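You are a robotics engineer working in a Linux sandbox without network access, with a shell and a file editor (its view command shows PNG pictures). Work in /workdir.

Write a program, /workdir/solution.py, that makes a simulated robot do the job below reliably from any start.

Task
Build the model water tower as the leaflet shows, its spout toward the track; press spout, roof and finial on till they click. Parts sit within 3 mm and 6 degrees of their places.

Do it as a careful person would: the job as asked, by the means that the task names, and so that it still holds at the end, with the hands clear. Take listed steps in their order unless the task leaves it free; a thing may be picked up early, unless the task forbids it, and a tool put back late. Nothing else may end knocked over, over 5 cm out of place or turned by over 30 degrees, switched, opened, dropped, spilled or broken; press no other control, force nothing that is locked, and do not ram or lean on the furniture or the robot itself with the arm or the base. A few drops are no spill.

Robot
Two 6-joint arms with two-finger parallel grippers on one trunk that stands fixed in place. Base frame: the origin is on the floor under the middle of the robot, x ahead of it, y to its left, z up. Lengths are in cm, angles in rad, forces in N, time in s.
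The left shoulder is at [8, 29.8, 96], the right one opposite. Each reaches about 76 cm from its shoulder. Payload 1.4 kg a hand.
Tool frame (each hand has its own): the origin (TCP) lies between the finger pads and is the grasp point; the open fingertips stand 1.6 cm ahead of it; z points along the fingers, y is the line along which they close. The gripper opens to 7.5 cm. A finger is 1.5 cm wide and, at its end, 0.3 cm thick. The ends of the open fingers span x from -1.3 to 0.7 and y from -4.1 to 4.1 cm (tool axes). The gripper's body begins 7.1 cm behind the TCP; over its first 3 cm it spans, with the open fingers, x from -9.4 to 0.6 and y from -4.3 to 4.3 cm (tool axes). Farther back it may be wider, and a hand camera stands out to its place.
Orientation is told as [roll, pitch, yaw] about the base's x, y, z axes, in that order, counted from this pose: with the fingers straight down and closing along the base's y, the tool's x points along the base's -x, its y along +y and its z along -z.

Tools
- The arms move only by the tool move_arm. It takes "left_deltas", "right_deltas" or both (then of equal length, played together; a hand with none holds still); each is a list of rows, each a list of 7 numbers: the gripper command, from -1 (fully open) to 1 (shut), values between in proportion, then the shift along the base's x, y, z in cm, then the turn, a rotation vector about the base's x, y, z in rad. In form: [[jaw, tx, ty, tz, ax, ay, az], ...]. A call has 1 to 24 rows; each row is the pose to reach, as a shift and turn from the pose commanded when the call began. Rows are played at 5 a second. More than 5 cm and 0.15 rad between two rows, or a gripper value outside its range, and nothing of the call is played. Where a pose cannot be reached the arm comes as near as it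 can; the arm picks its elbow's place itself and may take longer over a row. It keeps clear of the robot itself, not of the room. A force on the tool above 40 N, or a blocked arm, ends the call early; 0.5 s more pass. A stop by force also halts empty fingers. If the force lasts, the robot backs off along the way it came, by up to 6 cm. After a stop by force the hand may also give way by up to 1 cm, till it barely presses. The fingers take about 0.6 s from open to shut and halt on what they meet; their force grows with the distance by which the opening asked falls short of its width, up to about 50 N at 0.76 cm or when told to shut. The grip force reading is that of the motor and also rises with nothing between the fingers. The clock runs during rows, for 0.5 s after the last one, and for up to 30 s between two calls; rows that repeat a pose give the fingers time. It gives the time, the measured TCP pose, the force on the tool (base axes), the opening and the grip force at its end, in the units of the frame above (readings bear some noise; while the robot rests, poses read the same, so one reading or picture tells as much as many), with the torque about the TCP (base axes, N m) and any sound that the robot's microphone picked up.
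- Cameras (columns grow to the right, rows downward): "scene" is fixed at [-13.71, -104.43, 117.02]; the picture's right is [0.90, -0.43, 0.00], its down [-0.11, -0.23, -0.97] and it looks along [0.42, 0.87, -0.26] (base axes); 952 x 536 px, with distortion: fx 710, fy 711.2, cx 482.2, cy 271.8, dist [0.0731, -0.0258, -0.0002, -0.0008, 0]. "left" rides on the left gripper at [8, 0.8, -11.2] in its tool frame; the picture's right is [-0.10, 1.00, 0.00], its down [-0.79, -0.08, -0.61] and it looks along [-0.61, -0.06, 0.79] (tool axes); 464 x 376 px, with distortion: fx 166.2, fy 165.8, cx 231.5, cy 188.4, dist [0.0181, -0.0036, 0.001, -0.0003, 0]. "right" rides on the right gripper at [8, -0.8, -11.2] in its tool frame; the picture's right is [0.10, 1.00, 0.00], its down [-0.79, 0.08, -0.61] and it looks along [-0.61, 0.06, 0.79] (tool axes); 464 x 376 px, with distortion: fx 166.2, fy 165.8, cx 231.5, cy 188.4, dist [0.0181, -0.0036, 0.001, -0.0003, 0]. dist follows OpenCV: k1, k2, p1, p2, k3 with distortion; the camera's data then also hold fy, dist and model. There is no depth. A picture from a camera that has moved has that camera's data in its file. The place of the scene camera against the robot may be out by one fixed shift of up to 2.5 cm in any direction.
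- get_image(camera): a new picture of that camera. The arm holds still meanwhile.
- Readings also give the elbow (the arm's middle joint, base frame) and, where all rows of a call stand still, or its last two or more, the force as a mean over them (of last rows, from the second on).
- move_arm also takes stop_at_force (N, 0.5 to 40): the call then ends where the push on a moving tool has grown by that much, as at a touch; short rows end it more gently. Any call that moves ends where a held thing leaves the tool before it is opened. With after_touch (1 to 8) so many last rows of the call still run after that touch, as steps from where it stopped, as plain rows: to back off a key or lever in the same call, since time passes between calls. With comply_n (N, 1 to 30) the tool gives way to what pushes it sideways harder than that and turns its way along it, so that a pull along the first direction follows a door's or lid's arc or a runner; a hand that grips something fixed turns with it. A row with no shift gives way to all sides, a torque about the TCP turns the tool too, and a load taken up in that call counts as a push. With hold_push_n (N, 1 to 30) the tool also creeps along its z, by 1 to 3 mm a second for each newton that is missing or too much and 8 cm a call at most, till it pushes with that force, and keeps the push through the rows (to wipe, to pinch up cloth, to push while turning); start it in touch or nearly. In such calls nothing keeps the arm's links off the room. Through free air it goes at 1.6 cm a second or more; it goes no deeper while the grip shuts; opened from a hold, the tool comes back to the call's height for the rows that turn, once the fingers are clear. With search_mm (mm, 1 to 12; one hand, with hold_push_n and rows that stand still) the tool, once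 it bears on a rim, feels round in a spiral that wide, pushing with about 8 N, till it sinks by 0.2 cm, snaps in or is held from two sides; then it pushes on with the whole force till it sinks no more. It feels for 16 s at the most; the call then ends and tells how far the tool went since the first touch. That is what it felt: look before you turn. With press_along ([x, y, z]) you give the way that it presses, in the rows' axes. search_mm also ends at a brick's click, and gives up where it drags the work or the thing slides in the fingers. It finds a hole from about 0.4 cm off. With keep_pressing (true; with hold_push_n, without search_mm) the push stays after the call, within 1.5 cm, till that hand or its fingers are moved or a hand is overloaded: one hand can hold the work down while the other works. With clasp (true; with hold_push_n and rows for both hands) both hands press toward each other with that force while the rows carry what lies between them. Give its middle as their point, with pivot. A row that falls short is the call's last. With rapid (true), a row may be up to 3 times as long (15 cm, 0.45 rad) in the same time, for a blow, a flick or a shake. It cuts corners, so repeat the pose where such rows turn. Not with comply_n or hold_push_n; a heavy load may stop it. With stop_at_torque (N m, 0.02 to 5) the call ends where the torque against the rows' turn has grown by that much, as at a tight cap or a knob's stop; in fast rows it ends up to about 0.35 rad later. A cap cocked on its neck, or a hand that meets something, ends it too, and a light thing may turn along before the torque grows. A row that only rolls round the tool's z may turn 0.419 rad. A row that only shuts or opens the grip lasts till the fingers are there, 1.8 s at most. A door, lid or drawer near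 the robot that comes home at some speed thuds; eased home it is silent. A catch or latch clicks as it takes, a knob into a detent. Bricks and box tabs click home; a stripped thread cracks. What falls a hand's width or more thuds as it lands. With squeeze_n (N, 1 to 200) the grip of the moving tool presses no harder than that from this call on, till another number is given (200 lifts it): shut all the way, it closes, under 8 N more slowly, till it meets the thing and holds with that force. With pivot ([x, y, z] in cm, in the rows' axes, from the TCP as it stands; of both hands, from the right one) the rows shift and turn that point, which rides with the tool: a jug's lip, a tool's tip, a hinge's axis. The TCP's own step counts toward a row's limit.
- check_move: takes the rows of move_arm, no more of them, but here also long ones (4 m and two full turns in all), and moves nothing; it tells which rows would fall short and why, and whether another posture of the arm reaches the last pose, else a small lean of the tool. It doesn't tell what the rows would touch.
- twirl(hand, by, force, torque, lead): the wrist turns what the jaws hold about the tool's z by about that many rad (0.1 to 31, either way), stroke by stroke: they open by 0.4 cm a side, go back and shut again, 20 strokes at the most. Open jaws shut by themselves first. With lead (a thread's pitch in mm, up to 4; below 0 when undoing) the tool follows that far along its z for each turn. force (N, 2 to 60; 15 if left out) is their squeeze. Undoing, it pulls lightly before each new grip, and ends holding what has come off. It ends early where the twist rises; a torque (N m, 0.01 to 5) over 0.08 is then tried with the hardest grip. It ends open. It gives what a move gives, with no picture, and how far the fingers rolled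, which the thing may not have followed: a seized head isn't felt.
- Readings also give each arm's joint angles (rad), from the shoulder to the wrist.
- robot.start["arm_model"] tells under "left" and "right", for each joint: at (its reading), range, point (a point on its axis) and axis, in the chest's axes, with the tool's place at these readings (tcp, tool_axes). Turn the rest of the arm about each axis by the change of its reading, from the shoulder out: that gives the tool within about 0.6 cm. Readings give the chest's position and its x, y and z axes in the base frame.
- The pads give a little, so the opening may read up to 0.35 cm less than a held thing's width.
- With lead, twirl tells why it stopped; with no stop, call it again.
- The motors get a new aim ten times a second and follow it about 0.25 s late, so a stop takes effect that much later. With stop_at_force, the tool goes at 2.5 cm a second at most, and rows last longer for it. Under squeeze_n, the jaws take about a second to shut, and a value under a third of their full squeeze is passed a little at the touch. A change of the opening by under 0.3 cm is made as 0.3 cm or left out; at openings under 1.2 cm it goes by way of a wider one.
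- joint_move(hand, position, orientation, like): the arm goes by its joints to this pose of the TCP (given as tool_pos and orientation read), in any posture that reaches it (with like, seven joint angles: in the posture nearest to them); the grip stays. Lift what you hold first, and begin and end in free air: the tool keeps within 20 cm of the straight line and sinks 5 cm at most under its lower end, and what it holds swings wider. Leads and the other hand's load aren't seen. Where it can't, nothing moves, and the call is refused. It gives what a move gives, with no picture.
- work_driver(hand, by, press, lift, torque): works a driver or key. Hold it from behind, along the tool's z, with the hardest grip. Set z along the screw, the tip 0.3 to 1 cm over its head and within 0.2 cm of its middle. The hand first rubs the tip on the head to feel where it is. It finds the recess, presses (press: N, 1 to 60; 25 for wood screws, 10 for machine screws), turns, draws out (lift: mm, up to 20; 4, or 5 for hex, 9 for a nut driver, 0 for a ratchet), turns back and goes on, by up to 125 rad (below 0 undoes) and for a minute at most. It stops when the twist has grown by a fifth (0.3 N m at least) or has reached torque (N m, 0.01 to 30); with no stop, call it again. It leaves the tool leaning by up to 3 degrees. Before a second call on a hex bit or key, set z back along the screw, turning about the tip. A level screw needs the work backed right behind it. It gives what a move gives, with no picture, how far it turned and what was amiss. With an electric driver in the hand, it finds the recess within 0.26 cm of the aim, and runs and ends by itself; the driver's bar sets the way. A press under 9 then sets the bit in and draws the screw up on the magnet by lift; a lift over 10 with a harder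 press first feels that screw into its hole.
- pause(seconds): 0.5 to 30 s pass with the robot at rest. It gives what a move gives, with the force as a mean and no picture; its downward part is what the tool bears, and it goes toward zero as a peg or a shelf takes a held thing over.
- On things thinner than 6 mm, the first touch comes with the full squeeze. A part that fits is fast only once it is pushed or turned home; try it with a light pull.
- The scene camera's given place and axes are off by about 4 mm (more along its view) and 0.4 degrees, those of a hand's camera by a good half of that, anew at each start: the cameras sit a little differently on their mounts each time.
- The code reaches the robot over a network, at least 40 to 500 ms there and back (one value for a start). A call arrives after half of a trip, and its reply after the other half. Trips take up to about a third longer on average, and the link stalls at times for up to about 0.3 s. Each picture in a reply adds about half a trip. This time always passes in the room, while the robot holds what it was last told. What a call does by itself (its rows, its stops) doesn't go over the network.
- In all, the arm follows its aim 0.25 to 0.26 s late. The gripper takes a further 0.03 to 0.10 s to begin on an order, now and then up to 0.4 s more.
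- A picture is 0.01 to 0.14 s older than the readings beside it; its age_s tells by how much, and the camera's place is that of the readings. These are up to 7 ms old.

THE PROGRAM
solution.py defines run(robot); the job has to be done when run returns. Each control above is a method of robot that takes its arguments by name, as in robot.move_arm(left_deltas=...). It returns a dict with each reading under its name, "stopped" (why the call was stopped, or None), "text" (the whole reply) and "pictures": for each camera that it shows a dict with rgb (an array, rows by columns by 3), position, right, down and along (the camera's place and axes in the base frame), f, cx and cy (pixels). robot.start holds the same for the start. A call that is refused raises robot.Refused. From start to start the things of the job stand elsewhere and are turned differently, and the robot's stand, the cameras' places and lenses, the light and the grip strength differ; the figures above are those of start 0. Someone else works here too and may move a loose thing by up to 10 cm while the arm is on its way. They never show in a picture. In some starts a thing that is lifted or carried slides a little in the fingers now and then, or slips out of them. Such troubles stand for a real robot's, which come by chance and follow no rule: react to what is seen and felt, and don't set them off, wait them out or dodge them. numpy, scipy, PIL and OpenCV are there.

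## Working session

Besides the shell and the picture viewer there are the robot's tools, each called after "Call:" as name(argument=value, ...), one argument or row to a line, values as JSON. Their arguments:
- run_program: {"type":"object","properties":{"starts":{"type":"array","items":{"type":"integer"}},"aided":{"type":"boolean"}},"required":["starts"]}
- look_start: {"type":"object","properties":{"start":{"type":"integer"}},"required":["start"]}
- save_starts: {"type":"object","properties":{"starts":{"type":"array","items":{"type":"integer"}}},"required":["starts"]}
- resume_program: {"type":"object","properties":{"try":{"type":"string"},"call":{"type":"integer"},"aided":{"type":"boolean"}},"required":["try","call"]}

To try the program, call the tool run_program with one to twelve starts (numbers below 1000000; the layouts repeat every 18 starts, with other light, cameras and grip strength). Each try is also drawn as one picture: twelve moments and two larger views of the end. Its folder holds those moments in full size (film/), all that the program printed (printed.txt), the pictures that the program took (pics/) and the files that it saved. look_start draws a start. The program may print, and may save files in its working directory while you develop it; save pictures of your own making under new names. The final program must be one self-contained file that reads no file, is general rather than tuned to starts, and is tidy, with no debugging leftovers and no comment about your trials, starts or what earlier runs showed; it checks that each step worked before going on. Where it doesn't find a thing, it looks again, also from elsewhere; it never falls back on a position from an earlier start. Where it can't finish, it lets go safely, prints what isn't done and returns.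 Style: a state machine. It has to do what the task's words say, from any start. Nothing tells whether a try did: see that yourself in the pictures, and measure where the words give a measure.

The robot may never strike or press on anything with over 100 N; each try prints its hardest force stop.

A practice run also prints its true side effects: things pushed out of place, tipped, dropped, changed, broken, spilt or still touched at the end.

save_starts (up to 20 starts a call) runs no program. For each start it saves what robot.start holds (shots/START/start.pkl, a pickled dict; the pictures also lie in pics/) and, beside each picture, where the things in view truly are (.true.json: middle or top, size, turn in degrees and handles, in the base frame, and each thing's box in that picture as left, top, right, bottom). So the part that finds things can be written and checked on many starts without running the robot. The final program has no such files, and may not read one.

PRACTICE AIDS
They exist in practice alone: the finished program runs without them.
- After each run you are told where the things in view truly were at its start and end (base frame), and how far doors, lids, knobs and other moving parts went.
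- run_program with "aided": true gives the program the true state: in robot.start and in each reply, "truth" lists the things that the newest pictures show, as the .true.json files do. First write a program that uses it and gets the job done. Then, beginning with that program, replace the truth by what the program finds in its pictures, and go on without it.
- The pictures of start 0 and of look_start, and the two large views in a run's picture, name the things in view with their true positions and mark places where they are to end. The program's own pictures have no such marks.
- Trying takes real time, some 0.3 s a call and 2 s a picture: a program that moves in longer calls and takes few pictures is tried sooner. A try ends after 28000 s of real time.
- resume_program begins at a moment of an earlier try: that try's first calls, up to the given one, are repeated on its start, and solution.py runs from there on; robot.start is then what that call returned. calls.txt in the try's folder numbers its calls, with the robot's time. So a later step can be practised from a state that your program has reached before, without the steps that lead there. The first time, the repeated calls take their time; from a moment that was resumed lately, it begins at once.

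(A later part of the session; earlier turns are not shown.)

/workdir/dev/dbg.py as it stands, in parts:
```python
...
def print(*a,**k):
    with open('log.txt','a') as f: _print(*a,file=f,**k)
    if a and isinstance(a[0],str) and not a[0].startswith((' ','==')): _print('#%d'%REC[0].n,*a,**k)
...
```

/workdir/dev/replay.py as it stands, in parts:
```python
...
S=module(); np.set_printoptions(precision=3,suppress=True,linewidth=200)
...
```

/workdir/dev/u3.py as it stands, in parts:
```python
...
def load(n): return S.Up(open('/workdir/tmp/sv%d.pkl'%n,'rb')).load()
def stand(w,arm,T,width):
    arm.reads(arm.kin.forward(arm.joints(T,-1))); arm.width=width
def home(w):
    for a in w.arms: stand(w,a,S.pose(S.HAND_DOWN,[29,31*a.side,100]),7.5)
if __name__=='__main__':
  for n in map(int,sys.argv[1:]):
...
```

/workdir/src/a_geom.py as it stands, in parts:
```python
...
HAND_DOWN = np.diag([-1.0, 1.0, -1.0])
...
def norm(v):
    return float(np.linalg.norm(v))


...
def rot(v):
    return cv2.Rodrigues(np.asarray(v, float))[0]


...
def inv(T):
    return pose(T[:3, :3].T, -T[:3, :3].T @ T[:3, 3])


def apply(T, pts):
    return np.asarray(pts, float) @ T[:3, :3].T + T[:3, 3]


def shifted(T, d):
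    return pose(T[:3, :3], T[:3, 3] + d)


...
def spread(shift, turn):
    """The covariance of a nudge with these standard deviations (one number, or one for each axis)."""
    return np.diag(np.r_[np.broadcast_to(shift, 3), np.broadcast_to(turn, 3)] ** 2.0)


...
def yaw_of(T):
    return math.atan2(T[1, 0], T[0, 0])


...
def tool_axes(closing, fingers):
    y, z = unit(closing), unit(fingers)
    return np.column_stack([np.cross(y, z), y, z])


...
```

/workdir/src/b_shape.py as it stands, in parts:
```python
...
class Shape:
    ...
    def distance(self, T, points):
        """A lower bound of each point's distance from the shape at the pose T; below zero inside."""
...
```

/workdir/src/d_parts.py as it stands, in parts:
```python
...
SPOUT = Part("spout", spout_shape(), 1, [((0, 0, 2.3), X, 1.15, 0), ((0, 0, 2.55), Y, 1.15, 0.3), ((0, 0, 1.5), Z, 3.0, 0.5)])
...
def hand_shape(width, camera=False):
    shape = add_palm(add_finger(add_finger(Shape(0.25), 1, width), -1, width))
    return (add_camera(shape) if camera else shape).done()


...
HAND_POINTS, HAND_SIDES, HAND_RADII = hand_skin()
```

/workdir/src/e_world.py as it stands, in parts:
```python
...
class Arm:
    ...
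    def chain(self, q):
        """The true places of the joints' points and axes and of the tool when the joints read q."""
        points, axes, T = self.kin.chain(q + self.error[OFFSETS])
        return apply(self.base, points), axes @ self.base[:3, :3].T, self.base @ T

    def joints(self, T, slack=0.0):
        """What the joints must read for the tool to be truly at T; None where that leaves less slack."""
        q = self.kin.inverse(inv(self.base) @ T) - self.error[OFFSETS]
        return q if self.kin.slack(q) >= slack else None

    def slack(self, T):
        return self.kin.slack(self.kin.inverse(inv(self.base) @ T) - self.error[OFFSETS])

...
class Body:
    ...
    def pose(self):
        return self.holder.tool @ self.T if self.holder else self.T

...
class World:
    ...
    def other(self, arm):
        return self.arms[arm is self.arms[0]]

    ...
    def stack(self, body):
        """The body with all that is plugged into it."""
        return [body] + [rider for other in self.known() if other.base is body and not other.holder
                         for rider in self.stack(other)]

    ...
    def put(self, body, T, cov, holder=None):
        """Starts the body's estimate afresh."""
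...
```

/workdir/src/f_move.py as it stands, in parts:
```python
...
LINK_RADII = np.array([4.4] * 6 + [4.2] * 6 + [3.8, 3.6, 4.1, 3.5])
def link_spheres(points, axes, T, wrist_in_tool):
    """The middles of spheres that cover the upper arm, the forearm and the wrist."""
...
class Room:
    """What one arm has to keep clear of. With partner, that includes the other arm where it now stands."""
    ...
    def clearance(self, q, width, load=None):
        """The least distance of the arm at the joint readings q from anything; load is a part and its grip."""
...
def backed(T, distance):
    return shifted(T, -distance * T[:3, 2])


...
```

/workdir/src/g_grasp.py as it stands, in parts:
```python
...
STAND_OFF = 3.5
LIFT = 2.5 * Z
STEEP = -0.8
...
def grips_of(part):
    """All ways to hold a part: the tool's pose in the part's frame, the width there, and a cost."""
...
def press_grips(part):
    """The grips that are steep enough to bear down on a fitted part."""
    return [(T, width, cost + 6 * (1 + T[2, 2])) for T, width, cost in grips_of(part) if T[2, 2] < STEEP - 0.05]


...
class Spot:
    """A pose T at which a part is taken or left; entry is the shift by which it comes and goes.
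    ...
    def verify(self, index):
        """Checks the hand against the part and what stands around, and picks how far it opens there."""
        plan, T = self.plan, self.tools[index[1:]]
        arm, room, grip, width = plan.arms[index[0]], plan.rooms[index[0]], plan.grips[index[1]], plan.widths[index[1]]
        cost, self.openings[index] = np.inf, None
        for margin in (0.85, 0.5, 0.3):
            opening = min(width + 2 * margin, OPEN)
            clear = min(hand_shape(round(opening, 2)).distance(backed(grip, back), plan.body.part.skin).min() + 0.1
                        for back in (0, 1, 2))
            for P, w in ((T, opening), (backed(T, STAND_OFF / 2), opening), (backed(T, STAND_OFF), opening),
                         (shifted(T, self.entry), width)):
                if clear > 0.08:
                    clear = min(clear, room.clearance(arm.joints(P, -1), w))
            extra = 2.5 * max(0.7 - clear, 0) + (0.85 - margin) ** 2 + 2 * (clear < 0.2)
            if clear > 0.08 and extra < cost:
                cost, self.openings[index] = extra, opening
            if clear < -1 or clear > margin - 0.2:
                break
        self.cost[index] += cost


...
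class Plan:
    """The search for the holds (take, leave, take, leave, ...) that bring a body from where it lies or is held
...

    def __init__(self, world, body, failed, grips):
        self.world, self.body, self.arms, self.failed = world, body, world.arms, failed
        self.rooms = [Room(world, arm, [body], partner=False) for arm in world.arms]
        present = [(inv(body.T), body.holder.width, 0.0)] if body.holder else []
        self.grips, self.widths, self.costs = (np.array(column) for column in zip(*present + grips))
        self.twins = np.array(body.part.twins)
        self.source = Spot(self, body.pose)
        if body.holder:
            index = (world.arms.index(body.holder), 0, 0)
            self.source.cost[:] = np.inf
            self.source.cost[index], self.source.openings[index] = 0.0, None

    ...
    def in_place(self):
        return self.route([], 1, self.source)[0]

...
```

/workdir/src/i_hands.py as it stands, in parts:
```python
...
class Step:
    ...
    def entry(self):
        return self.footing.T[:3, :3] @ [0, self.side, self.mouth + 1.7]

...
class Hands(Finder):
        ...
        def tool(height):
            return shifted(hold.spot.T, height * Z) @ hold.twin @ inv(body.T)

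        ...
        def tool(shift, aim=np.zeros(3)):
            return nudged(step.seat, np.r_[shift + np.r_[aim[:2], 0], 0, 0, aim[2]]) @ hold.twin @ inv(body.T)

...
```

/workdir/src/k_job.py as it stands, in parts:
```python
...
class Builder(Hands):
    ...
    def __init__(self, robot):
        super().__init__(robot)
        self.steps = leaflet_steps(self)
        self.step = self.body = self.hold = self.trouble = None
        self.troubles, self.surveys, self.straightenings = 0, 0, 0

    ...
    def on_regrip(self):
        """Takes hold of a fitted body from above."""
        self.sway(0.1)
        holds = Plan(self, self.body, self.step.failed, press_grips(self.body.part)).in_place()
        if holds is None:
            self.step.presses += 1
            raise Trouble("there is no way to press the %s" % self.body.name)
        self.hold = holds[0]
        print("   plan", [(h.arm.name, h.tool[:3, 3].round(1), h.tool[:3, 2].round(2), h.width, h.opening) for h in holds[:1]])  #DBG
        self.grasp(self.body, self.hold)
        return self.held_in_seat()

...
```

```bash
cd /workdir/dev; export OMP_NUM_THREADS=1; sed -i "s/^if __name__=='__main__':/S.print=lambda *a,**k:None\nif __name__=='__main__':/" u3.py; grep -A12 -B3 "spout" ../tmp/b.txt | grep -B14 "^16" | grep spout; cat > u4.py <<'E'
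from u3 import *
import itertools
g=S.__dict__; globals().update({k:v for k,v in g.items() if k not in ('print','__name__','run')})
n=int(sys.argv[1]); w=load(n); used=[]
for st in w.steps[:5]:
    b=next(b for b in w.parts if b.part is st.part and b not in used); used.append(b); w.put(b,st.seat,spread(.1,.01)); b.base=st.base
home(w)
hold=Plan(w,b,[],press_grips(b.part)).in_place()[0]; stand(w,hold.arm,hold.tool,hold.width); o=w.other(hold.arm)
print(hold.arm.name,inv(w.platform.T)@hold.tool, 'footing',w.footing.T[:3,3],np.degrees(yaw_of(w.footing.T)))
room=Room(w,o,w.stack(w.footing)[1:]); turns=np.arange(12)*np.pi/6; res=[]
def why(room,q,width):
    arm=room.arm; joints,axes,T=arm.chain(q); links=link_spheres(joints,axes,T,arm.kin.wrist_in_tool)
    hand=apply(T,HAND_POINTS+np.outer(HAND_SIDES*width/2,Y)); pts=np.vstack([hand,links[3:]]); rad=np.r_[HAND_RADII,LINK_RADII[3:]]
    r=[('table',(pts[:,2]-rad).min()-72),('wall',room.wall-(pts[:,1]+rad).max()),('self',(cdist(hand[::3],links[:10])-LINK_RADII[:10]).min()+1)]
    for i,(s,P) in enumerate(room.things):
        d=s.distance(P,pts)-rad; r.append(('%d%s@%s'%(i,np.round(s.high-s.low,1),np.round(apply(inv(T),pts[d.argmin()]),1)),d.min()))
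    ap=cdist(pts,room.spheres)-LINK_RADII-rad[:,None]-.5; r.append(('sph%d@%s'%(ap.min(0).argmin(),np.round(apply(inv(T),pts[ap.min(1).argmin()]),1)),ap.min()))
    return [(n,round(float(d),2)) for n,d in sorted(r,key=lambda x:x[1])[:2]]
for lean,az,roll in itertools.product((0.3,0.5,0.7,0.9,1.1),turns,turns):
    R=rot(Z*az)@rot(Y*lean)@rot(Z*roll)@HAND_DOWN; points=hand_shape(0.0,True).vertices@R.T; tip=points[points[:,2].argmin()]; away=np.linalg.norm(points-tip,axis=1)
    cone=((points[:,2]-tip[2])/np.maximum(away,1e-6))[away>2].min()
    T=w.platform.T@pose(R,[0,2.1,.78]-tip); sl=o.slack(T)
    if sl>0.06 and norm(tip)<2: res.append((room.clearance(o.joints(T),0),lean,np.degrees(az),np.degrees(roll),cone,sl,why(room,o.joints(T),0)))
for r in sorted(res,key=lambda r:-r[0])[:14]: print(np.array(r[:6]),r[6])
E
python u4.py 2; python u4.py 4
```

```text
      found 14 spout [22.817  4.4   73.993] [0.059 0.998 0.026] 0.62/17 0.38/22! 0.66/26
      found 8 spout [22.92   4.648 74.281] [ 0.004 -0.944  0.329] 0.45/23 0.39/22! 0.52/20
16 CHOOSE 58s ['spout e25.9 t1']
right [[ 0.   -1.    0.    0.  ]
 [-1.    0.   -0.   -3.9 ]
 [-0.    0.   -1.    3.68]
 [ 0.    0.    0.    1.  ]] footing [42.211 -8.796 73.979] -102.89269740698363
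[ -0.881   0.9   180.    270.      0.049   0.53 ] [('9[19.3  8.8 21.5]@[-2.3 -4.4 -5.8]', -0.88), ('sph14@[ -1.9  -5.  -21.5]', 2.18)]
[ -0.929   0.9   210.    270.      0.049   0.838] [('9[19.3  8.8 21.5]@[-2.3 -4.4 -5.8]', -0.93), ('sph14@[-0.1 -4.4 -8.2]', 5.6)]
[ -1.192   0.7   180.    270.      0.167   0.242] [('9[19.3  8.8 21.5]@[-0.1 -4.4 -8.2]', -1.19), ('sph14@[ -2.5  -4.1 -22.5]', -0.34)]
[ -1.379   0.7   240.    270.      0.167   0.554] [('9[19.3  8.8 21.5]@[-2.3 -4.4 -5.8]', -1.38), ('sph12@[ 0.7 -4.4 -8.2]', 4.4)]
[ -1.384   0.7   210.    270.      0.167   0.959] [('9[19.3  8.8 21.5]@[-2.3 -4.4 -5.8]', -1.38), ('sph14@[ -4.4  -0.  -16.6]', 2.52)]
[ -1.665   0.9   180.    240.      0.137   0.541] [('9[19.3  8.8 21.5]@[-2.3 -4.4 -5.8]', -1.67), ('sph14@[ -4.5  -5.5 -21.6]', 0.81)]
[ -1.682   0.9   210.    240.      0.137   0.862] [('9[19.3  8.8 21.5]@[ 0.7 -4.4 -8.2]', -1.68), ('sph14@[-9.4 -4.4 -8.2]', 1.68)]
[ -1.69    0.5   180.    300.      0.139   0.312] [('9[19.3  8.8 21.5]@[-1.6 -2.4 -8.2]', -1.69), ('sph14@[ -3.   -1.  -19.9]', -1.56)]
[ -1.76    0.5   210.    270.      0.277   0.862] [('9[19.3  8.8 21.5]@[-1.6 -2.4 -8.2]', -1.76), ('sph14@[ -4.4  -0.  -16.6]', -1.07)]
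[ -1.795   0.5   240.    270.      0.277   0.559] [('9[19.3  8.8 21.5]@[-1.6 -2.4 -8.2]', -1.8), ('sph14@[ -4.4  -0.  -16.6]', 0.97)]
[ -1.931   0.7   210.    240.      0.323   0.98 ] [('9[19.3  8.8 21.5]@[-2.3 -4.4 -5.8]', -1.93), ('sph14@[ -4.4  -0.  -16.6]', 0.05)]
[ -1.949   0.7   210.     90.      0.167   0.074] [('9[19.3  8.8 21.5]@[-2.4  2.  -9.3]', -1.95), ('sph12@[ -4.4  -0.  -16.6]', 4.46)]
[ -1.95    0.9   210.     90.      0.049   0.121] [('9[19.3  8.8 21.5]@[-2.4  4.4 -8.2]', -1.95), ('sph12@[-0.1  4.4 -8.2]', 5.8)]
[ -1.951   0.9   240.    270.      0.049   0.547] [('9[19.3  8.8 21.5]@[ 0.7 -4.4 -8.2]', -1.95), ('sph12@[ 0.7 -4.4 -8.2]', 5.6)]
right [[ 0.    1.   -0.   -0.  ]
 [ 1.    0.   -0.   -3.9 ]
 [ 0.    0.   -1.    3.68]
 [ 0.    0.    0.    1.  ]] footing [ 31.958 -10.623  73.99 ] -167.4923857565819
[ 2.009  0.9    0.    90.     0.049  0.264] [('0[38.5 84.  11.5]@[  9.9  -1.6 -10.6]', 2.01), ('sph2@[ -3.8   5.7 -21.3]', 2.29)]
[ 1.372  0.7    0.    90.     0.167  0.118] [('9[19.3  8.8 21.5]@[  9.9   1.6 -10.6]', 1.37), ('sph10@[  6.4   4.5 -24. ]', 3.36)]
[  0.384   0.7     0.    120.      0.323   0.298] [('0[38.5 84.  11.5]@[  9.9  -1.6 -10.6]', 0.38), ('9[19.3  8.8 21.5]@[-7.1  4.4 -8.2]', 0.48)]
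[  0.118   0.9   330.    120.      0.137   0.639] [('9[19.3  8.8 21.5]@[ 0.7  4.4 -8.2]', 0.12), ('0[38.5 84.  11.5]@[  9.9  -1.6 -12.9]', 1.32)]
[-0.187  0.5    0.    30.     0.068  0.431] [('9[19.3  8.8 21.5]@[  7.6   1.6 -10.6]', -0.19), ('sph12@[  9.9  -1.6 -12.9]', 0.04)]
[ -0.497   0.7   330.    120.      0.323   0.801] [('9[19.3  8.8 21.5]@[  7.6   1.6 -10.6]', -0.5), ('sph10@[ -0.4   5.1 -27. ]', 0.8)]
[-0.587  0.5    0.     0.     0.104  0.361] [('9[19.3  8.8 21.5]@[  7.6   1.6 -10.6]', -0.59), ('0[38.5 84.  11.5]@[-9.4 -4.4 -8.2]', 0.31)]
[-0.935  0.3    0.     0.     0.285  0.307] [('9[19.3  8.8 21.5]@[  4.   -0.  -12.2]', -0.94), ('sph10@[ -2.7  -9.7 -28. ]', -0.83)]
[ -1.025   0.9   300.    120.      0.137   0.78 ] [('9[19.3  8.8 21.5]@[ 0.7  3.7 -8.2]', -1.03), ('0[38.5 84.  11.5]@[ -0.6  -4.1 -16.6]', 0.52)]
[ -1.034   0.7   330.    150.      0.239   0.823] [('9[19.3  8.8 21.5]@[ 0.7  4.4 -8.2]', -1.03), ('sph10@[ -3.2   6.1 -27.1]', -1.02)]
[-1.045  0.3    0.    30.     0.264  0.326] [('sph10@[  1.7  -8.2 -26.8]', -1.04), ('9[19.3  8.8 21.5]@[  4.    0.2 -12.2]', -0.82)]
[ -1.063   0.9     0.    120.      0.137   0.404] [('0[38.5 84.  11.5]@[  9.9  -1.6 -10.6]', -1.06), ('9[19.3  8.8 21.5]@[-7.1  4.4 -8.2]', 0.78)]
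[ -1.071   0.5   330.     30.      0.068   0.281] [('9[19.3  8.8 21.5]@[ 0.7 -4.4 -8.2]', -1.07), ('0[38.5 84.  11.5]@[-9.4 -4.4 -8.2]', 0.55)]
[-1.092  0.5    0.    60.     0.139  0.323] [('9[19.3  8.8 21.5]@[  9.9   1.6 -10.6]', -1.09), ('sph12@[  9.9   1.6 -12.9]', -0.54)]
```

```bash
cd /workdir; python - <<'E'
def sub(f,a,b):
    s=open(f).read(); assert s.count(a)==1,(f,a,s.count(a)); open(f,'w').write(s.replace(a,b))
f='src/g_grasp.py'
sub(f,'''    """The grips that are steep enough to bear down on a fitted part."""
    return [(T, width, cost + 6 * (1 + T[2, 2])) for T, width, cost in grips_of(part) if T[2, 2] < STEEP - 0.05]
''','''    """The grips that are steep enough to bear down on a fitted part. The spout stands on the platform's overhang,
    which would tip: it is pinched home instead, with one finger on its top and the other under the deck."""
    if part is not SPOUT:
        return [(T, width, cost + 6 * (1 + T[2, 2])) for T, width, cost in grips_of(part) if T[2, 2] < STEEP - 0.05]
    found = []
    for closing, azimuth, depth in itertools.product((Z, -Z), np.radians(np.arange(0, 360, 6)), (0.3, 0.8)):
        fingers = rot(azimuth * Z) @ X
        T = pose(tool_axes(closing, fingers), 1.11 * Z - depth * fingers)
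        if hand_shape(3.82).distance(T, part.skin).min() > 0:
            found.append((T, 3.78, depth))
    return found
''')
sub(f,'''            for P, w in ((T, opening), (backed(T, STAND_OFF / 2), opening), (backed(T, STAND_OFF), opening),
                         (shifted(T, self.entry), width)):
''','''            for P, w in ((T, opening), (backed(T, STAND_OFF / 2), opening), (backed(T, STAND_OFF), opening),
                         (shifted(T, self.entry), width if self.entry.any() else opening)):
''')
sub(f,'''    def __init__(self, world, body, failed, grips):
''','''    def __init__(self, world, body, failed, grips, lift=LIFT):
''')
sub(f,'self.source = Spot(self, body.pose)','self.source = Spot(self, body.pose, lift)')
sub('src/k_job.py','press_grips(self.body.part)).in_place()','press_grips(self.body.part), 0 * Z).in_place()')
E
cd dev; cat > u5.py <<'E'
from u3 import *
globals().update({k:v for k,v in S.__dict__.items() if k not in ('print','__name__','run')})
G=press_grips(SPOUT); print(len(G),sorted({(int(T[2,1]),int(round(np.degrees(np.arctan2(T[1,2],T[0,2]))))) for T,_,_ in G}))
for n in range(18):
    w=load(n); used=[]
    for st in w.steps[:5]:
        b=next(b for b in w.parts if b.part is st.part and b not in used); used.append(b); w.put(b,st.seat,spread(.1,.01)); b.base=st.base
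    home(w); p=Plan(w,b,[],G,0*Z); h=p.in_place(); s=p.source
    for i in zip(*np.nonzero(np.isfinite(s.cost))):
        if i not in s.openings: s.verify(i)
    ok=np.isfinite(s.cost)
    print(n,w.footing.T[:2,3].round(),'%.0f'%np.degrees(yaw_of(w.footing.T)),ok.sum((1,2)),'%.1f'%s.cost.min(), h and (h[0].arm.name,h[0].tool[:3,2].round(2),h[0].grip[:3,2].round(2),round(h[0].opening,2),round(float(h[0].arm.slack(h[0].tool)),2),round(p.rooms[w.arms.index(h[0].arm)].clearance(h[0].arm.joints(h[0].tool),h[0].opening),2)),flush=True)
E
python u5.py
```

```text
219 [(-1, -174), (-1, -168), (-1, -162), (-1, -156), (-1, -150), (-1, -144), (-1, -138), (-1, -132), (-1, -126), (-1, -120), (-1, -114), (-1, -108), (-1, -102), (-1, -96), (-1, -90), (-1, -84), (-1, -78), (-1, -72), (-1, -66), (-1, -60), (-1, -54), (-1, -48), (-1, -42), (-1, -36), (-1, -30), (-1, -24), (-1, -18), (-1, -12), (-1, -6), (-1, 0), (-1, 6), (-1, 12), (-1, 18), (-1, 24), (-1, 30), (-1, 36), (-1, 42), (-1, 48), (-1, 54), (-1, 60), (-1, 66), (-1, 72), (-1, 78), (-1, 84), (-1, 90), (-1, 96), (-1, 102), (-1, 108), (-1, 114), (-1, 120), (-1, 126), (-1, 150), (-1, 156), (-1, 162), (-1, 168), (-1, 174), (-1, 180), (1, -174), (1, -168), (1, -162), (1, -156), (1, -150), (1, -144), (1, -138), (1, -132), (1, -126), (1, -120), (1, -114), (1, -108), (1, -102), (1, -96), (1, -90), (1, -84), (1, -78), (1, -72), (1, -66), (1, -60), (1, -54), (1, -48), (1, -42), (1, -36), (1, -30), (1, -24), (1, -18), (1, -12), (1, -6), (1, 0), (1, 6), (1, 12), (1, 18), (1, 24), (1, 30), (1, 54), (1, 60), (1, 66), (1, 72), (1, 78), (1, 84), (1, 90), (1, 96), (1, 102), (1, 108), (1, 114), (1, 120), (1, 126), (1, 132), (1, 138), (1, 144), (1, 150), (1, 156), (1, 162), (1, 168), (1, 174), (1, 180)]
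0 [58. 13.] -82 [ 1 35] 1.6 ('right', array([ 0.06,  1.  , -0.  ]), array([-0.98,  0.21,  0.  ]), np.float64(5.48), 0.35, 0.5)
1 [46.  6.] 76 [0 4] 2.5 ('right', array([0.14, 0.99, 0.  ]), array([0.99, 0.1 , 0.  ]), np.float64(5.48), 0.16, 0.6)
2 [42. -9.] -103 [0 0] inf None
3 [42. -7.] 93 [0 0] inf None
4 [ 32. -11.] -167 [0 0] inf None
5 [53.  8.] -173 [ 0 12] 1.5 ('right', array([0.99, 0.13, 0.  ]), array([-1.,  0.,  0.]), np.float64(5.48), 0.48, 0.68)
6 [47. 10.] -10 [0 3] 2.7 ('right', array([0.07, 1.  , 0.  ]), array([-0.1 ,  0.99,  0.  ]), np.float64(5.48), 0.15, 0.59)
7 [36.  2.] -65 [0 0] inf None
8 [46.  2.] -68 [0 0] inf None
9 [53.  2.] 132 [0 0] inf None
10 [52.  2.] -33 [1 1] 3.6 ('left', array([ 1.  , -0.06,  0.  ]), array([0.87, 0.5 , 0.  ]), np.float64(5.48), 0.17, 0.24)
11 [40.  8.] -3 [0 0] inf None
12 [56. -5.] -82 [10  1] 2.8 ('left', array([1.  , 0.04, 0.  ]), array([0.1 , 0.99, 0.  ]), np.float64(5.48), 0.28, 0.3)
13 [41.  7.] -95 [0 0] inf None
14 [52.  4.] -33 [0 4] 2.5 ('right', array([ 0.26,  0.97, -0.  ]), array([-0.31,  0.95,  0.  ]), np.float64(5.48), 0.24, 0.5)
15 [59. -1.] -10 [13  8] 2.0 ('left', array([1.  , 0.04, 0.  ]), array([0.98, 0.21, 0.  ]), np.float64(5.48), 0.45, 0.29)
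16 [31. 12.] -2 [0 0] inf None
17 [32.  6.] 152 [0 0] inf None
```

```bash
cd /workdir; ls; wc -l src/*; ls dev; cat src/head.txt
```

```text
dev
m.png
m1.png
m2.png
m3.png
m_casing.png
m_finial.png
m_roof.png
m_spout.png
pics
runs
shots
solution.py
src
src_bak1
src_bak2
src_bak3
start0
tmp
tt.py
      0 src/__pycache__
    192 src/a_geom.py
    177 src/b_shape.py
    253 src/c_view.py
    201 src/d_parts.py
    395 src/e_world.py
    267 src/f_move.py
    220 src/g_grasp.py
    290 src/h_find.py
      7 src/head.txt
    341 src/i_hands.py
    274 src/k_job.py
   2617 total
P.json
P0.json
__pycache__
all.sh
ba.py
ba5.pkl
ba6.pkl
build.py
crops.py
dbg.py
ex.py
harness.py
hv.pkl
lay4.pkl
mock.py
ov.py
pparts.py
rect.py
replay.py
sh.py
sheet.py
steps.py
sv.py
t1.py
t10.py
t11.py
t12.py
t13.py
t14.py
t15.py
t16.py
t17.py
t18.py
t19.py
t2.py
t20.py
t21.py
t22.py
t23.py
t24.py
t25.py
t26.py
t27.py
t28.py
t29.py
t3.py
t30.py
t31.py
t4.py
t40.py
t41.py
t5.py
t6.py
t7.py
t8.py
t9.py
tk.py
u1.py
u2.py
u3.py
u4.py
u5.py
vw.py
"""Builds the model water tower with two arms, guided by the cameras on the hands.

The readings of the arms are some millimetres off, far more than the joints of the kit allow. So the program keeps
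shape models of all parts, fits their edges to each picture, and feeds the fits to one Kalman filter that estimates
the poses of the parts together with the errors of both arms. A state machine (Builder, at the end) goes through
the leaflet's steps: find the part, plan the grips, take it, fit it, press it home, check it, recover if need be.
"""wc: src/__pycache__: Is a directory
```

```bash
cd /workdir; cat src/a_*.py src/b_*.py
```

```text
import math

import cv2
import numpy as np

# ----------------------------------------------------------------------------
# Rigid motions (4 x 4 matrices, cm and rad)
# ----------------------------------------------------------------------------
X, Y, Z = np.eye(3)
HAND_DOWN = np.diag([-1.0, 1.0, -1.0])


def unit(v):
    v = np.asarray(v, float)
    return v / np.maximum(np.linalg.norm(v, axis=-1, keepdims=True), 1e-12)


def norm(v):
    return float(np.linalg.norm(v))


def wrap(a):
    return (a + np.pi) % (2 * np.pi) - np.pi


def rot(v):
    return cv2.Rodrigues(np.asarray(v, float))[0]


def rotvec(R):
    w = 0.5 * np.array([R[2, 1] - R[1, 2], R[0, 2] - R[2, 0], R[1, 0] - R[0, 1]])
    s, c = norm(w), 0.5 * (R[0, 0] + R[1, 1] + R[2, 2] - 1)
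    if s > 1e-4:
        return w * (math.atan2(s, c) / s)
    return w if c > 0 else cv2.Rodrigues(np.array(R))[0].ravel()


def pose(R=None, p=(0, 0, 0)):
    T = np.eye(4)
    if R is not None:
        T[:3, :3] = R
    T[:3, 3] = p
    return T


def inv(T):
    return pose(T[:3, :3].T, -T[:3, :3].T @ T[:3, 3])


def apply(T, pts):
    return np.asarray(pts, float) @ T[:3, :3].T + T[:3, 3]


def shifted(T, d):
    return pose(T[:3, :3], T[:3, 3] + d)


def nudged(T, d):
    """T shifted by d[:3] and turned about its own origin by d[3:], both in the parent's axes."""
    return pose(rot(d[3:6]) @ T[:3, :3], T[:3, 3] + d[:3])


def gap(A, B):
    """The nudge that takes A to B."""
    return np.r_[B[:3, 3] - A[:3, 3], rotvec(B[:3, :3] @ A[:3, :3].T)]


def carry(r):
    """The matrix that turns a nudge about some point into the same nudge about that point plus r."""
    A = np.eye(6)
    A[:3, 3:] = [[0, r[2], -r[1]], [-r[2], 0, r[0]], [r[1], -r[0], 0]]
    return A


def turned(R):
    """The matrix that carries a nudge from the axes R into their parent's."""
    return np.kron(np.eye(2), R)


def spread(shift, turn):
    """The covariance of a nudge with these standard deviations (one number, or one for each axis)."""
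    return np.diag(np.r_[np.broadcast_to(shift, 3), np.broadcast_to(turn, 3)] ** 2.0)


def between(A, B, s):
    return nudged(A, s * gap(A, B))


def yaw_of(T):
    return math.atan2(T[1, 0], T[0, 0])


def angle(a, b):
    return math.acos(float(np.clip(unit(a) @ unit(b), -1, 1)))


def turn_onto(a, b):
    """The shortest rotation that takes direction a to direction b."""
    axis = np.cross(unit(a), unit(b))
    if norm(axis) < 1e-9:
        axis = np.cross(a, X if abs(unit(a)[0]) < 0.9 else Y)
    return rot(unit(axis) * angle(a, b))


def tool_axes(closing, fingers):
    y, z = unit(closing), unit(fingers)
    return np.column_stack([np.cross(y, z), y, z])


def from_rpy(rpy):
    return rot(Z * rpy[2]) @ rot(Y * rpy[1]) @ rot(X * rpy[0]) @ HAND_DOWN


def to_rpy(R):
    M = R @ HAND_DOWN
    return [math.atan2(M[2, 1], M[2, 2]), -math.asin(float(np.clip(M[2, 0], -1, 1))),
            math.atan2(M[1, 0], M[0, 0])]


# ----------------------------------------------------------------------------
# Arm kinematics: base turn, three parallel pitch joints, wrist yaw, wrist roll
# ----------------------------------------------------------------------------
REAL_JOINTS = [0, 1, 3, 4, 5, 6]


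class Kinematics:
    def __init__(self, model, chest):
        self.at = np.array(model["at"])[REAL_JOINTS]
        self.limits = np.array(model["range"])[REAL_JOINTS]
        self.points = apply(chest, np.array(model["point"])[REAL_JOINTS])
        self.axes = unit(np.array(model["axis"])[REAL_JOINTS] @ chest[:3, :3].T)
        u, _, vt = np.linalg.svd(np.array(model["tool_axes"]).T)
        self.tool = chest @ pose(u @ vt, model["tcp"])
        p, a = self.points, self.axes
        wrist = p[5] + a[5] * ((p[4] - p[5]) @ a[5])
        self.wrist_in_tool = apply(inv(self.tool), wrist)
        out = unit(np.cross(a[1], Z))
        self.azimuth = math.atan2(out[1], out[0])
        flat = [np.array([(v - p[0]) @ out, v[2]]) for v in (p[1], p[2], p[3], wrist)]
        self.shoulder = flat[0]
        self.lengths = [norm(flat[i + 1] - flat[i]) for i in range(3)]
        self.slopes = [math.atan2(*(flat[i + 1] - flat[i])[::-1]) for i in range(3)]
        self.turn_sense = np.sign(a[0, 2])
        hand = unit(wrist - p[3])
        self.yaw_sense = np.sign(a[4] @ np.cross(hand, a[1]))
        along = a[5] * np.sign(a[5] @ self.tool[:3, 2])
        self.roll_sense = np.sign(a[5] @ along)
        self.yaw_at = math.asin(along @ a[1])
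        across = self.tool[:3, :3].T @ np.cross(hand, a[1])
        self.roll_at = math.atan2(across[1], across[0])

    def chain(self, q):
        """The joints' points and axes, and the tool's pose, at the joint angles q."""
        T = np.eye(4)
        points, axes = np.zeros((6, 3)), np.zeros((6, 3))
        for i in range(6):
            points[i], axes[i] = apply(T, self.points[i]), T[:3, :3] @ self.axes[i]
            R = rot(self.axes[i] * (q[i] - self.at[i]))
            T = T @ pose(R, self.points[i] - R @ self.points[i])
        return points, axes, T @ self.tool

    def forward(self, q):
        return self.chain(q)[2]

    def inverse(self, T):
        """The joint angles for the tool pose (or poses) T with the elbow up; NaN beyond reach."""
        R = T[..., :3, :3]
        w, along = R @ self.wrist_in_tool + T[..., :3, 3], R[..., 2]
        dx, dy = w[..., 0] - self.points[0, 0], w[..., 1] - self.points[0, 1]
        azimuth = np.arctan2(dy, dx)
        ca, sa = np.cos(azimuth), np.sin(azimuth)
        slope = np.arctan2(along[..., 2], along[..., 0] * ca + along[..., 1] * sa)
        slope = slope - 2 * np.pi * (slope > np.pi / 2)
        cs, ss = np.cos(slope), np.sin(slope)
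        a, b, c = self.lengths
        r, h = np.hypot(dx, dy) - c * cs - self.shoulder[0], w[..., 2] - c * ss - self.shoulder[1]
        d = np.hypot(r, h)
        d = np.where((abs(a - b) + 5 < d) & (d < a + b), d, np.nan)
        upper = np.arctan2(h, r) + np.arccos((a * a + d * d - b * b) / (2 * a * d))
        fore = upper - np.arccos((d * d - a * a - b * b) / (2 * a * b))
        pitch = [self.slopes[0] - upper, self.slopes[1] - fore, self.slopes[2] - slope]
        across = np.einsum("...i,...ij->...j", np.stack([-ss * ca, -ss * sa, cs], -1), R)
        yaw = np.arcsin(np.clip(along[..., 1] * ca - along[..., 0] * sa, -1, 1))
        roll = np.arctan2(across[..., 1], across[..., 0])
        return wrap(self.at + np.stack([self.turn_sense * (azimuth - self.azimuth), pitch[0], pitch[1] - pitch[0],
                                        pitch[2] - pitch[1], self.yaw_sense * (yaw - self.yaw_at),
                                        -self.roll_sense * (roll - self.roll_at)], -1))

    def slack(self, q):
        """How far (rad) the joints keep from their limits and from a stretched elbow or a folded wrist."""
        room = np.minimum(q - self.limits[:, 0], self.limits[:, 1] - q)
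        return np.nan_to_num((room - [0, 0, 0.25, 0, 0.2, 0]).min(-1), nan=-1.0)
from a_geom import *
from scipy.spatial import ConvexHull

# ----------------------------------------------------------------------------
# Shapes: unions of convex solids, with the edges that a camera can see
# ----------------------------------------------------------------------------
SIDES = 16


def ring(r, z, n=SIDES):
    a = np.arange(n) * 2 * np.pi / n
    return np.column_stack([r * np.cos(a), r * np.sin(a), np.full(n, float(z))])


def corners(lo, hi):
    return np.array([[x, y, z] for x in (lo[0], hi[0]) for y in (lo[1], hi[1]) for z in (lo[2], hi[2])], float)


class Shape:
    def __init__(self, step):
        self.step = step
        self.faces, self.colours, self.hulls, self.flanks = [], [], [], []
        self.points, self.tangents, self.weights = [np.zeros((0, 3))], [np.zeros((0, 3))], [np.zeros(0)]

    def line(self, a, b, weight=1.0):
        n = max(1, round(norm(b - a) / self.step))
        margin = min(0.1, 0.12 / norm(b - a))
        s = margin + (1 - 2 * margin) * (np.arange(n) + 0.5) / n
        self.points.append(a + np.outer(s, b - a))
        self.tangents.append(np.tile(unit(b - a), (n, 1)))
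        self.weights.append(np.full(n, weight))

    def circle(self, r, z, T, weight=1.0):
        p = ring(r, z, max(8, round(2 * np.pi * r / self.step)))
        self.points.append(apply(T, p))
        self.tangents.append(unit(np.cross(Z, p)) @ T[:3, :3].T)
        self.weights.append(np.full(len(p), weight))

    def solid(self, vertices, colour, weight=1.0):
        hull = ConvexHull(vertices)
        planes = hull.equations
        self.faces.append(planes[np.unique(planes.round(3) + 0.0, axis=0, return_index=True)[1]])
        self.colours.append(colour)
        self.hulls.append(np.asarray(vertices, float)[hull.vertices])
        for i, others in enumerate(hull.neighbors if weight else []):
            for j in others[others > i]:
                if planes[i, :3] @ planes[j, :3] < 0.95:
                    self.line(*hull.points[np.intersect1d(hull.simplices[i], hull.simplices[j])], weight)
        return self

    def box(self, x, y, z, colour, weight=1.0):
        """A box; each span is a pair, or a width about zero."""
        spans = [s if np.ndim(s) else (-s / 2, s / 2) for s in (x, y, z)]
        return self.solid(corners(*zip(*spans)), colour, weight)

    def lathe(self, profile, colour, T=np.eye(4), weight=1.0, rims=True):
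        """A convex body of revolution about T's z axis from (radius, height) pairs."""
        self.solid(apply(T, np.vstack([ring(r, z) for r, z in profile])), colour, 0)
        if weight:
            self.flanks += [(T, a, b, weight) for a, b in zip(profile, profile[1:])]
            for r, z in profile:
                if rims and r > 0.15:
                    self.circle(r, z, T, weight)
        return self

    def rod(self, a, b, r, colour, weight=1.0):
        a, b = np.array(a, float), np.array(b, float)
        return self.lathe([(r, 0), (r, norm(b - a))], colour, pose(turn_onto(Z, b - a), a), weight, False)

    def patch(self, outline, colour, weight=1.0):
        """A level area of another colour: a print, or the dark mouth of a pocket."""
        outline = np.array(outline, float)
        self.solid(np.vstack([outline + 0.004 * Z, outline - 0.02 * Z]), colour, 0)
        for a, b in zip(outline, np.roll(outline, 1, axis=0)):
            self.line(a, b, weight)
        return self

    def pocket(self, x, y, z, wide, long, colour, weight=1.0):
        return self.patch([[x + i * wide / 2, y + j * long / 2, z] for i, j in ((-1, -1), (1, -1), (1, 1), (-1, 1))],
                          colour, weight)

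    def bore(self, x, y, z, r, colour, weight=1.0):
        T = pose(None, [x, y, z])
        self.solid(apply(T, np.vstack([ring(r, -0.004), ring(r, 0.004)])), colour, 0)
        self.circle(r, 0, T, weight)
        return self

    def done(self):
        self.points, self.tangents = np.vstack(self.points), np.vstack(self.tangents)
        self.weights = np.concatenate(self.weights)
        self.planes = np.vstack(self.faces)
        self.owner = np.repeat(np.arange(len(self.faces)), [len(f) for f in self.faces])
        self.first = np.searchsorted(self.owner, np.arange(len(self.faces)))
        self.colours = np.array(self.colours, float)
        self.vertices = np.vstack(self.hulls)
        self.low, self.high = self.vertices.min(0), self.vertices.max(0)
        self.centre = (self.low + self.high) / 2
        self.radius = float(np.linalg.norm(self.vertices - self.centre, axis=1).max())
        return self

    def skin(self, spacing):
        """Points spread over the surface about that far apart, the corners among them."""
        points = [self.vertices]
        for vertices in self.hulls:
            for a, b, c in vertices[ConvexHull(vertices).simplices]:
                n = math.ceil(2 * max(norm(b - a), norm(c - a), norm(c - b)) / spacing)
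                i, j = np.nonzero(np.add.outer(np.arange(n + 1), np.arange(n + 1)) <= n)
                points.append(a + np.outer(i / n, b - a) + np.outer(j / n, c - a))
        points = np.vstack(points)
        points = points[self.distance(np.eye(4), points) > -0.03]
        return points[np.unique(np.floor(points / spacing), axis=0, return_index=True)[1]]

    def speckle(self, count):
        """About that many points on the outer surface, each with its normal (as long as its area) and colour."""
        rng, hulls = np.random.default_rng(0), [ConvexHull(vertices) for vertices in self.hulls]
        shares, rows = np.sqrt([hull.area for hull in hulls]), []
        for hull, colour, share in zip(hulls, self.colours, shares / shares.sum()):
            a, b, c = hull.points[hull.simplices].transpose(1, 0, 2)
            areas, n = np.linalg.norm(np.cross(b - a, c - a), axis=1), 4 + round(count * share)
            face = np.searchsorted(np.cumsum(areas) / areas.sum(), (np.arange(8 * n) + 0.5) / (8 * n))
            u, v = np.sort(rng.random((2, 8 * n, 1)), 0)
            points, normals = u * a[face] + (v - u) * b[face] + (1 - v) * c[face], hull.equations[face, :3]
            outer = np.flatnonzero(self.distance(np.eye(4), points + 0.002 * normals) > 0)
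            marks, far = np.hstack([points, 0.3 * normals])[outer], np.full(len(outer), np.inf)
            for _ in range(math.ceil(len(outer) / 8)):
                i = far.argmax()
                far = np.minimum(far, np.linalg.norm(marks - marks[i], axis=1))
                rows.append(np.r_[points[outer[i]], normals[outer[i]] * hull.area / n, colour])
        return np.hsplit(np.array(rows), 3)

    def outline(self, eye):
        """Edge points, their tangents and weights, with the flanks of round solids as seen from eye."""
        points, tangents, weights = [self.points], [self.tangents], [self.weights]
        for T, (r0, z0), (r1, z1), weight in self.flanks:
            e = (eye - T[:3, 3]) @ T[:3, :3]
            c = (r0 + (r1 - r0) * (e[2] - z0) / (z1 - z0)) / max(math.hypot(e[0], e[1]), 1e-6)
            if abs(c) < 0.97:
                n = max(1, round(math.hypot(z1 - z0, r1 - r0) / self.step))
                for side in (-1, 1):
                    phi = math.atan2(e[1], e[0]) + side * math.acos(c)
                    a, b = (apply(T, [r * math.cos(phi), r * math.sin(phi), z]) for r, z in ((r0, z0), (r1, z1)))
                    points.append(a + np.outer((np.arange(n) + 0.5) / n, b - a))
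                    tangents.append(np.tile(unit(b - a), (n, 1)))
                    weights.append(np.full(n, weight))
        return np.vstack(points), np.vstack(tangents), np.concatenate(weights)

    def cast(self, T, eye, rays, grow=0.0):
        """Where unit rays from eye first meet the shape at the pose T: distance, colour and normal."""
        depth, colour, normal = np.full(len(rays), np.inf), np.zeros((len(rays), 3)), np.zeros((len(rays), 3))
        to = apply(T, self.centre) - eye
        ahead, reach = rays @ to, self.radius + 2 * grow
        near = np.flatnonzero((to @ to - ahead ** 2 < reach ** 2) & (ahead > -reach))
        if len(near):
            normals = self.planes[:, :3] @ T[:3, :3].T
            height = normals @ (eye - T[:3, 3]) + self.planes[:, 3] - grow
            slope = (normals @ rays[near].T).astype(np.float32)
            slope[np.abs(slope) < 1e-7] = 1e-7
            t = -height[:, None].astype(np.float32) / slope
            enter = np.where(slope < 0, t, -np.inf)
            t_in = np.maximum.reduceat(enter, self.first)
            t_out = np.minimum.reduceat(np.where(slope > 0, t, np.inf), self.first)
            t_in[(t_in > t_out) | (t_in < 0)] = np.inf
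            which = t_in.argmin(0)
            depth[near], colour[near] = t_in.min(0), self.colours[which]
            normal[near] = normals[np.where(self.owner[:, None] == which, enter, -np.inf).argmax(0)]
        return depth, colour, normal

    def distance(self, T, points):
        """A lower bound of each point's distance from the shape at the pose T; below zero inside."""
        local = (points - T[:3, 3]) @ T[:3, :3]
        d = np.linalg.norm(np.maximum(np.maximum(self.low - local, local - self.high), 0), axis=1)
        near = np.flatnonzero(d < 2 + 0.3 * self.radius)
        if len(near):
            height = self.planes[:, :3] @ local[near].T + self.planes[:, 3:]
            inner = np.maximum.reduceat(height, self.first).min(0)
            d[near] = np.where(d[near] > 0, np.maximum(d[near], inner), inner)
        return d
```

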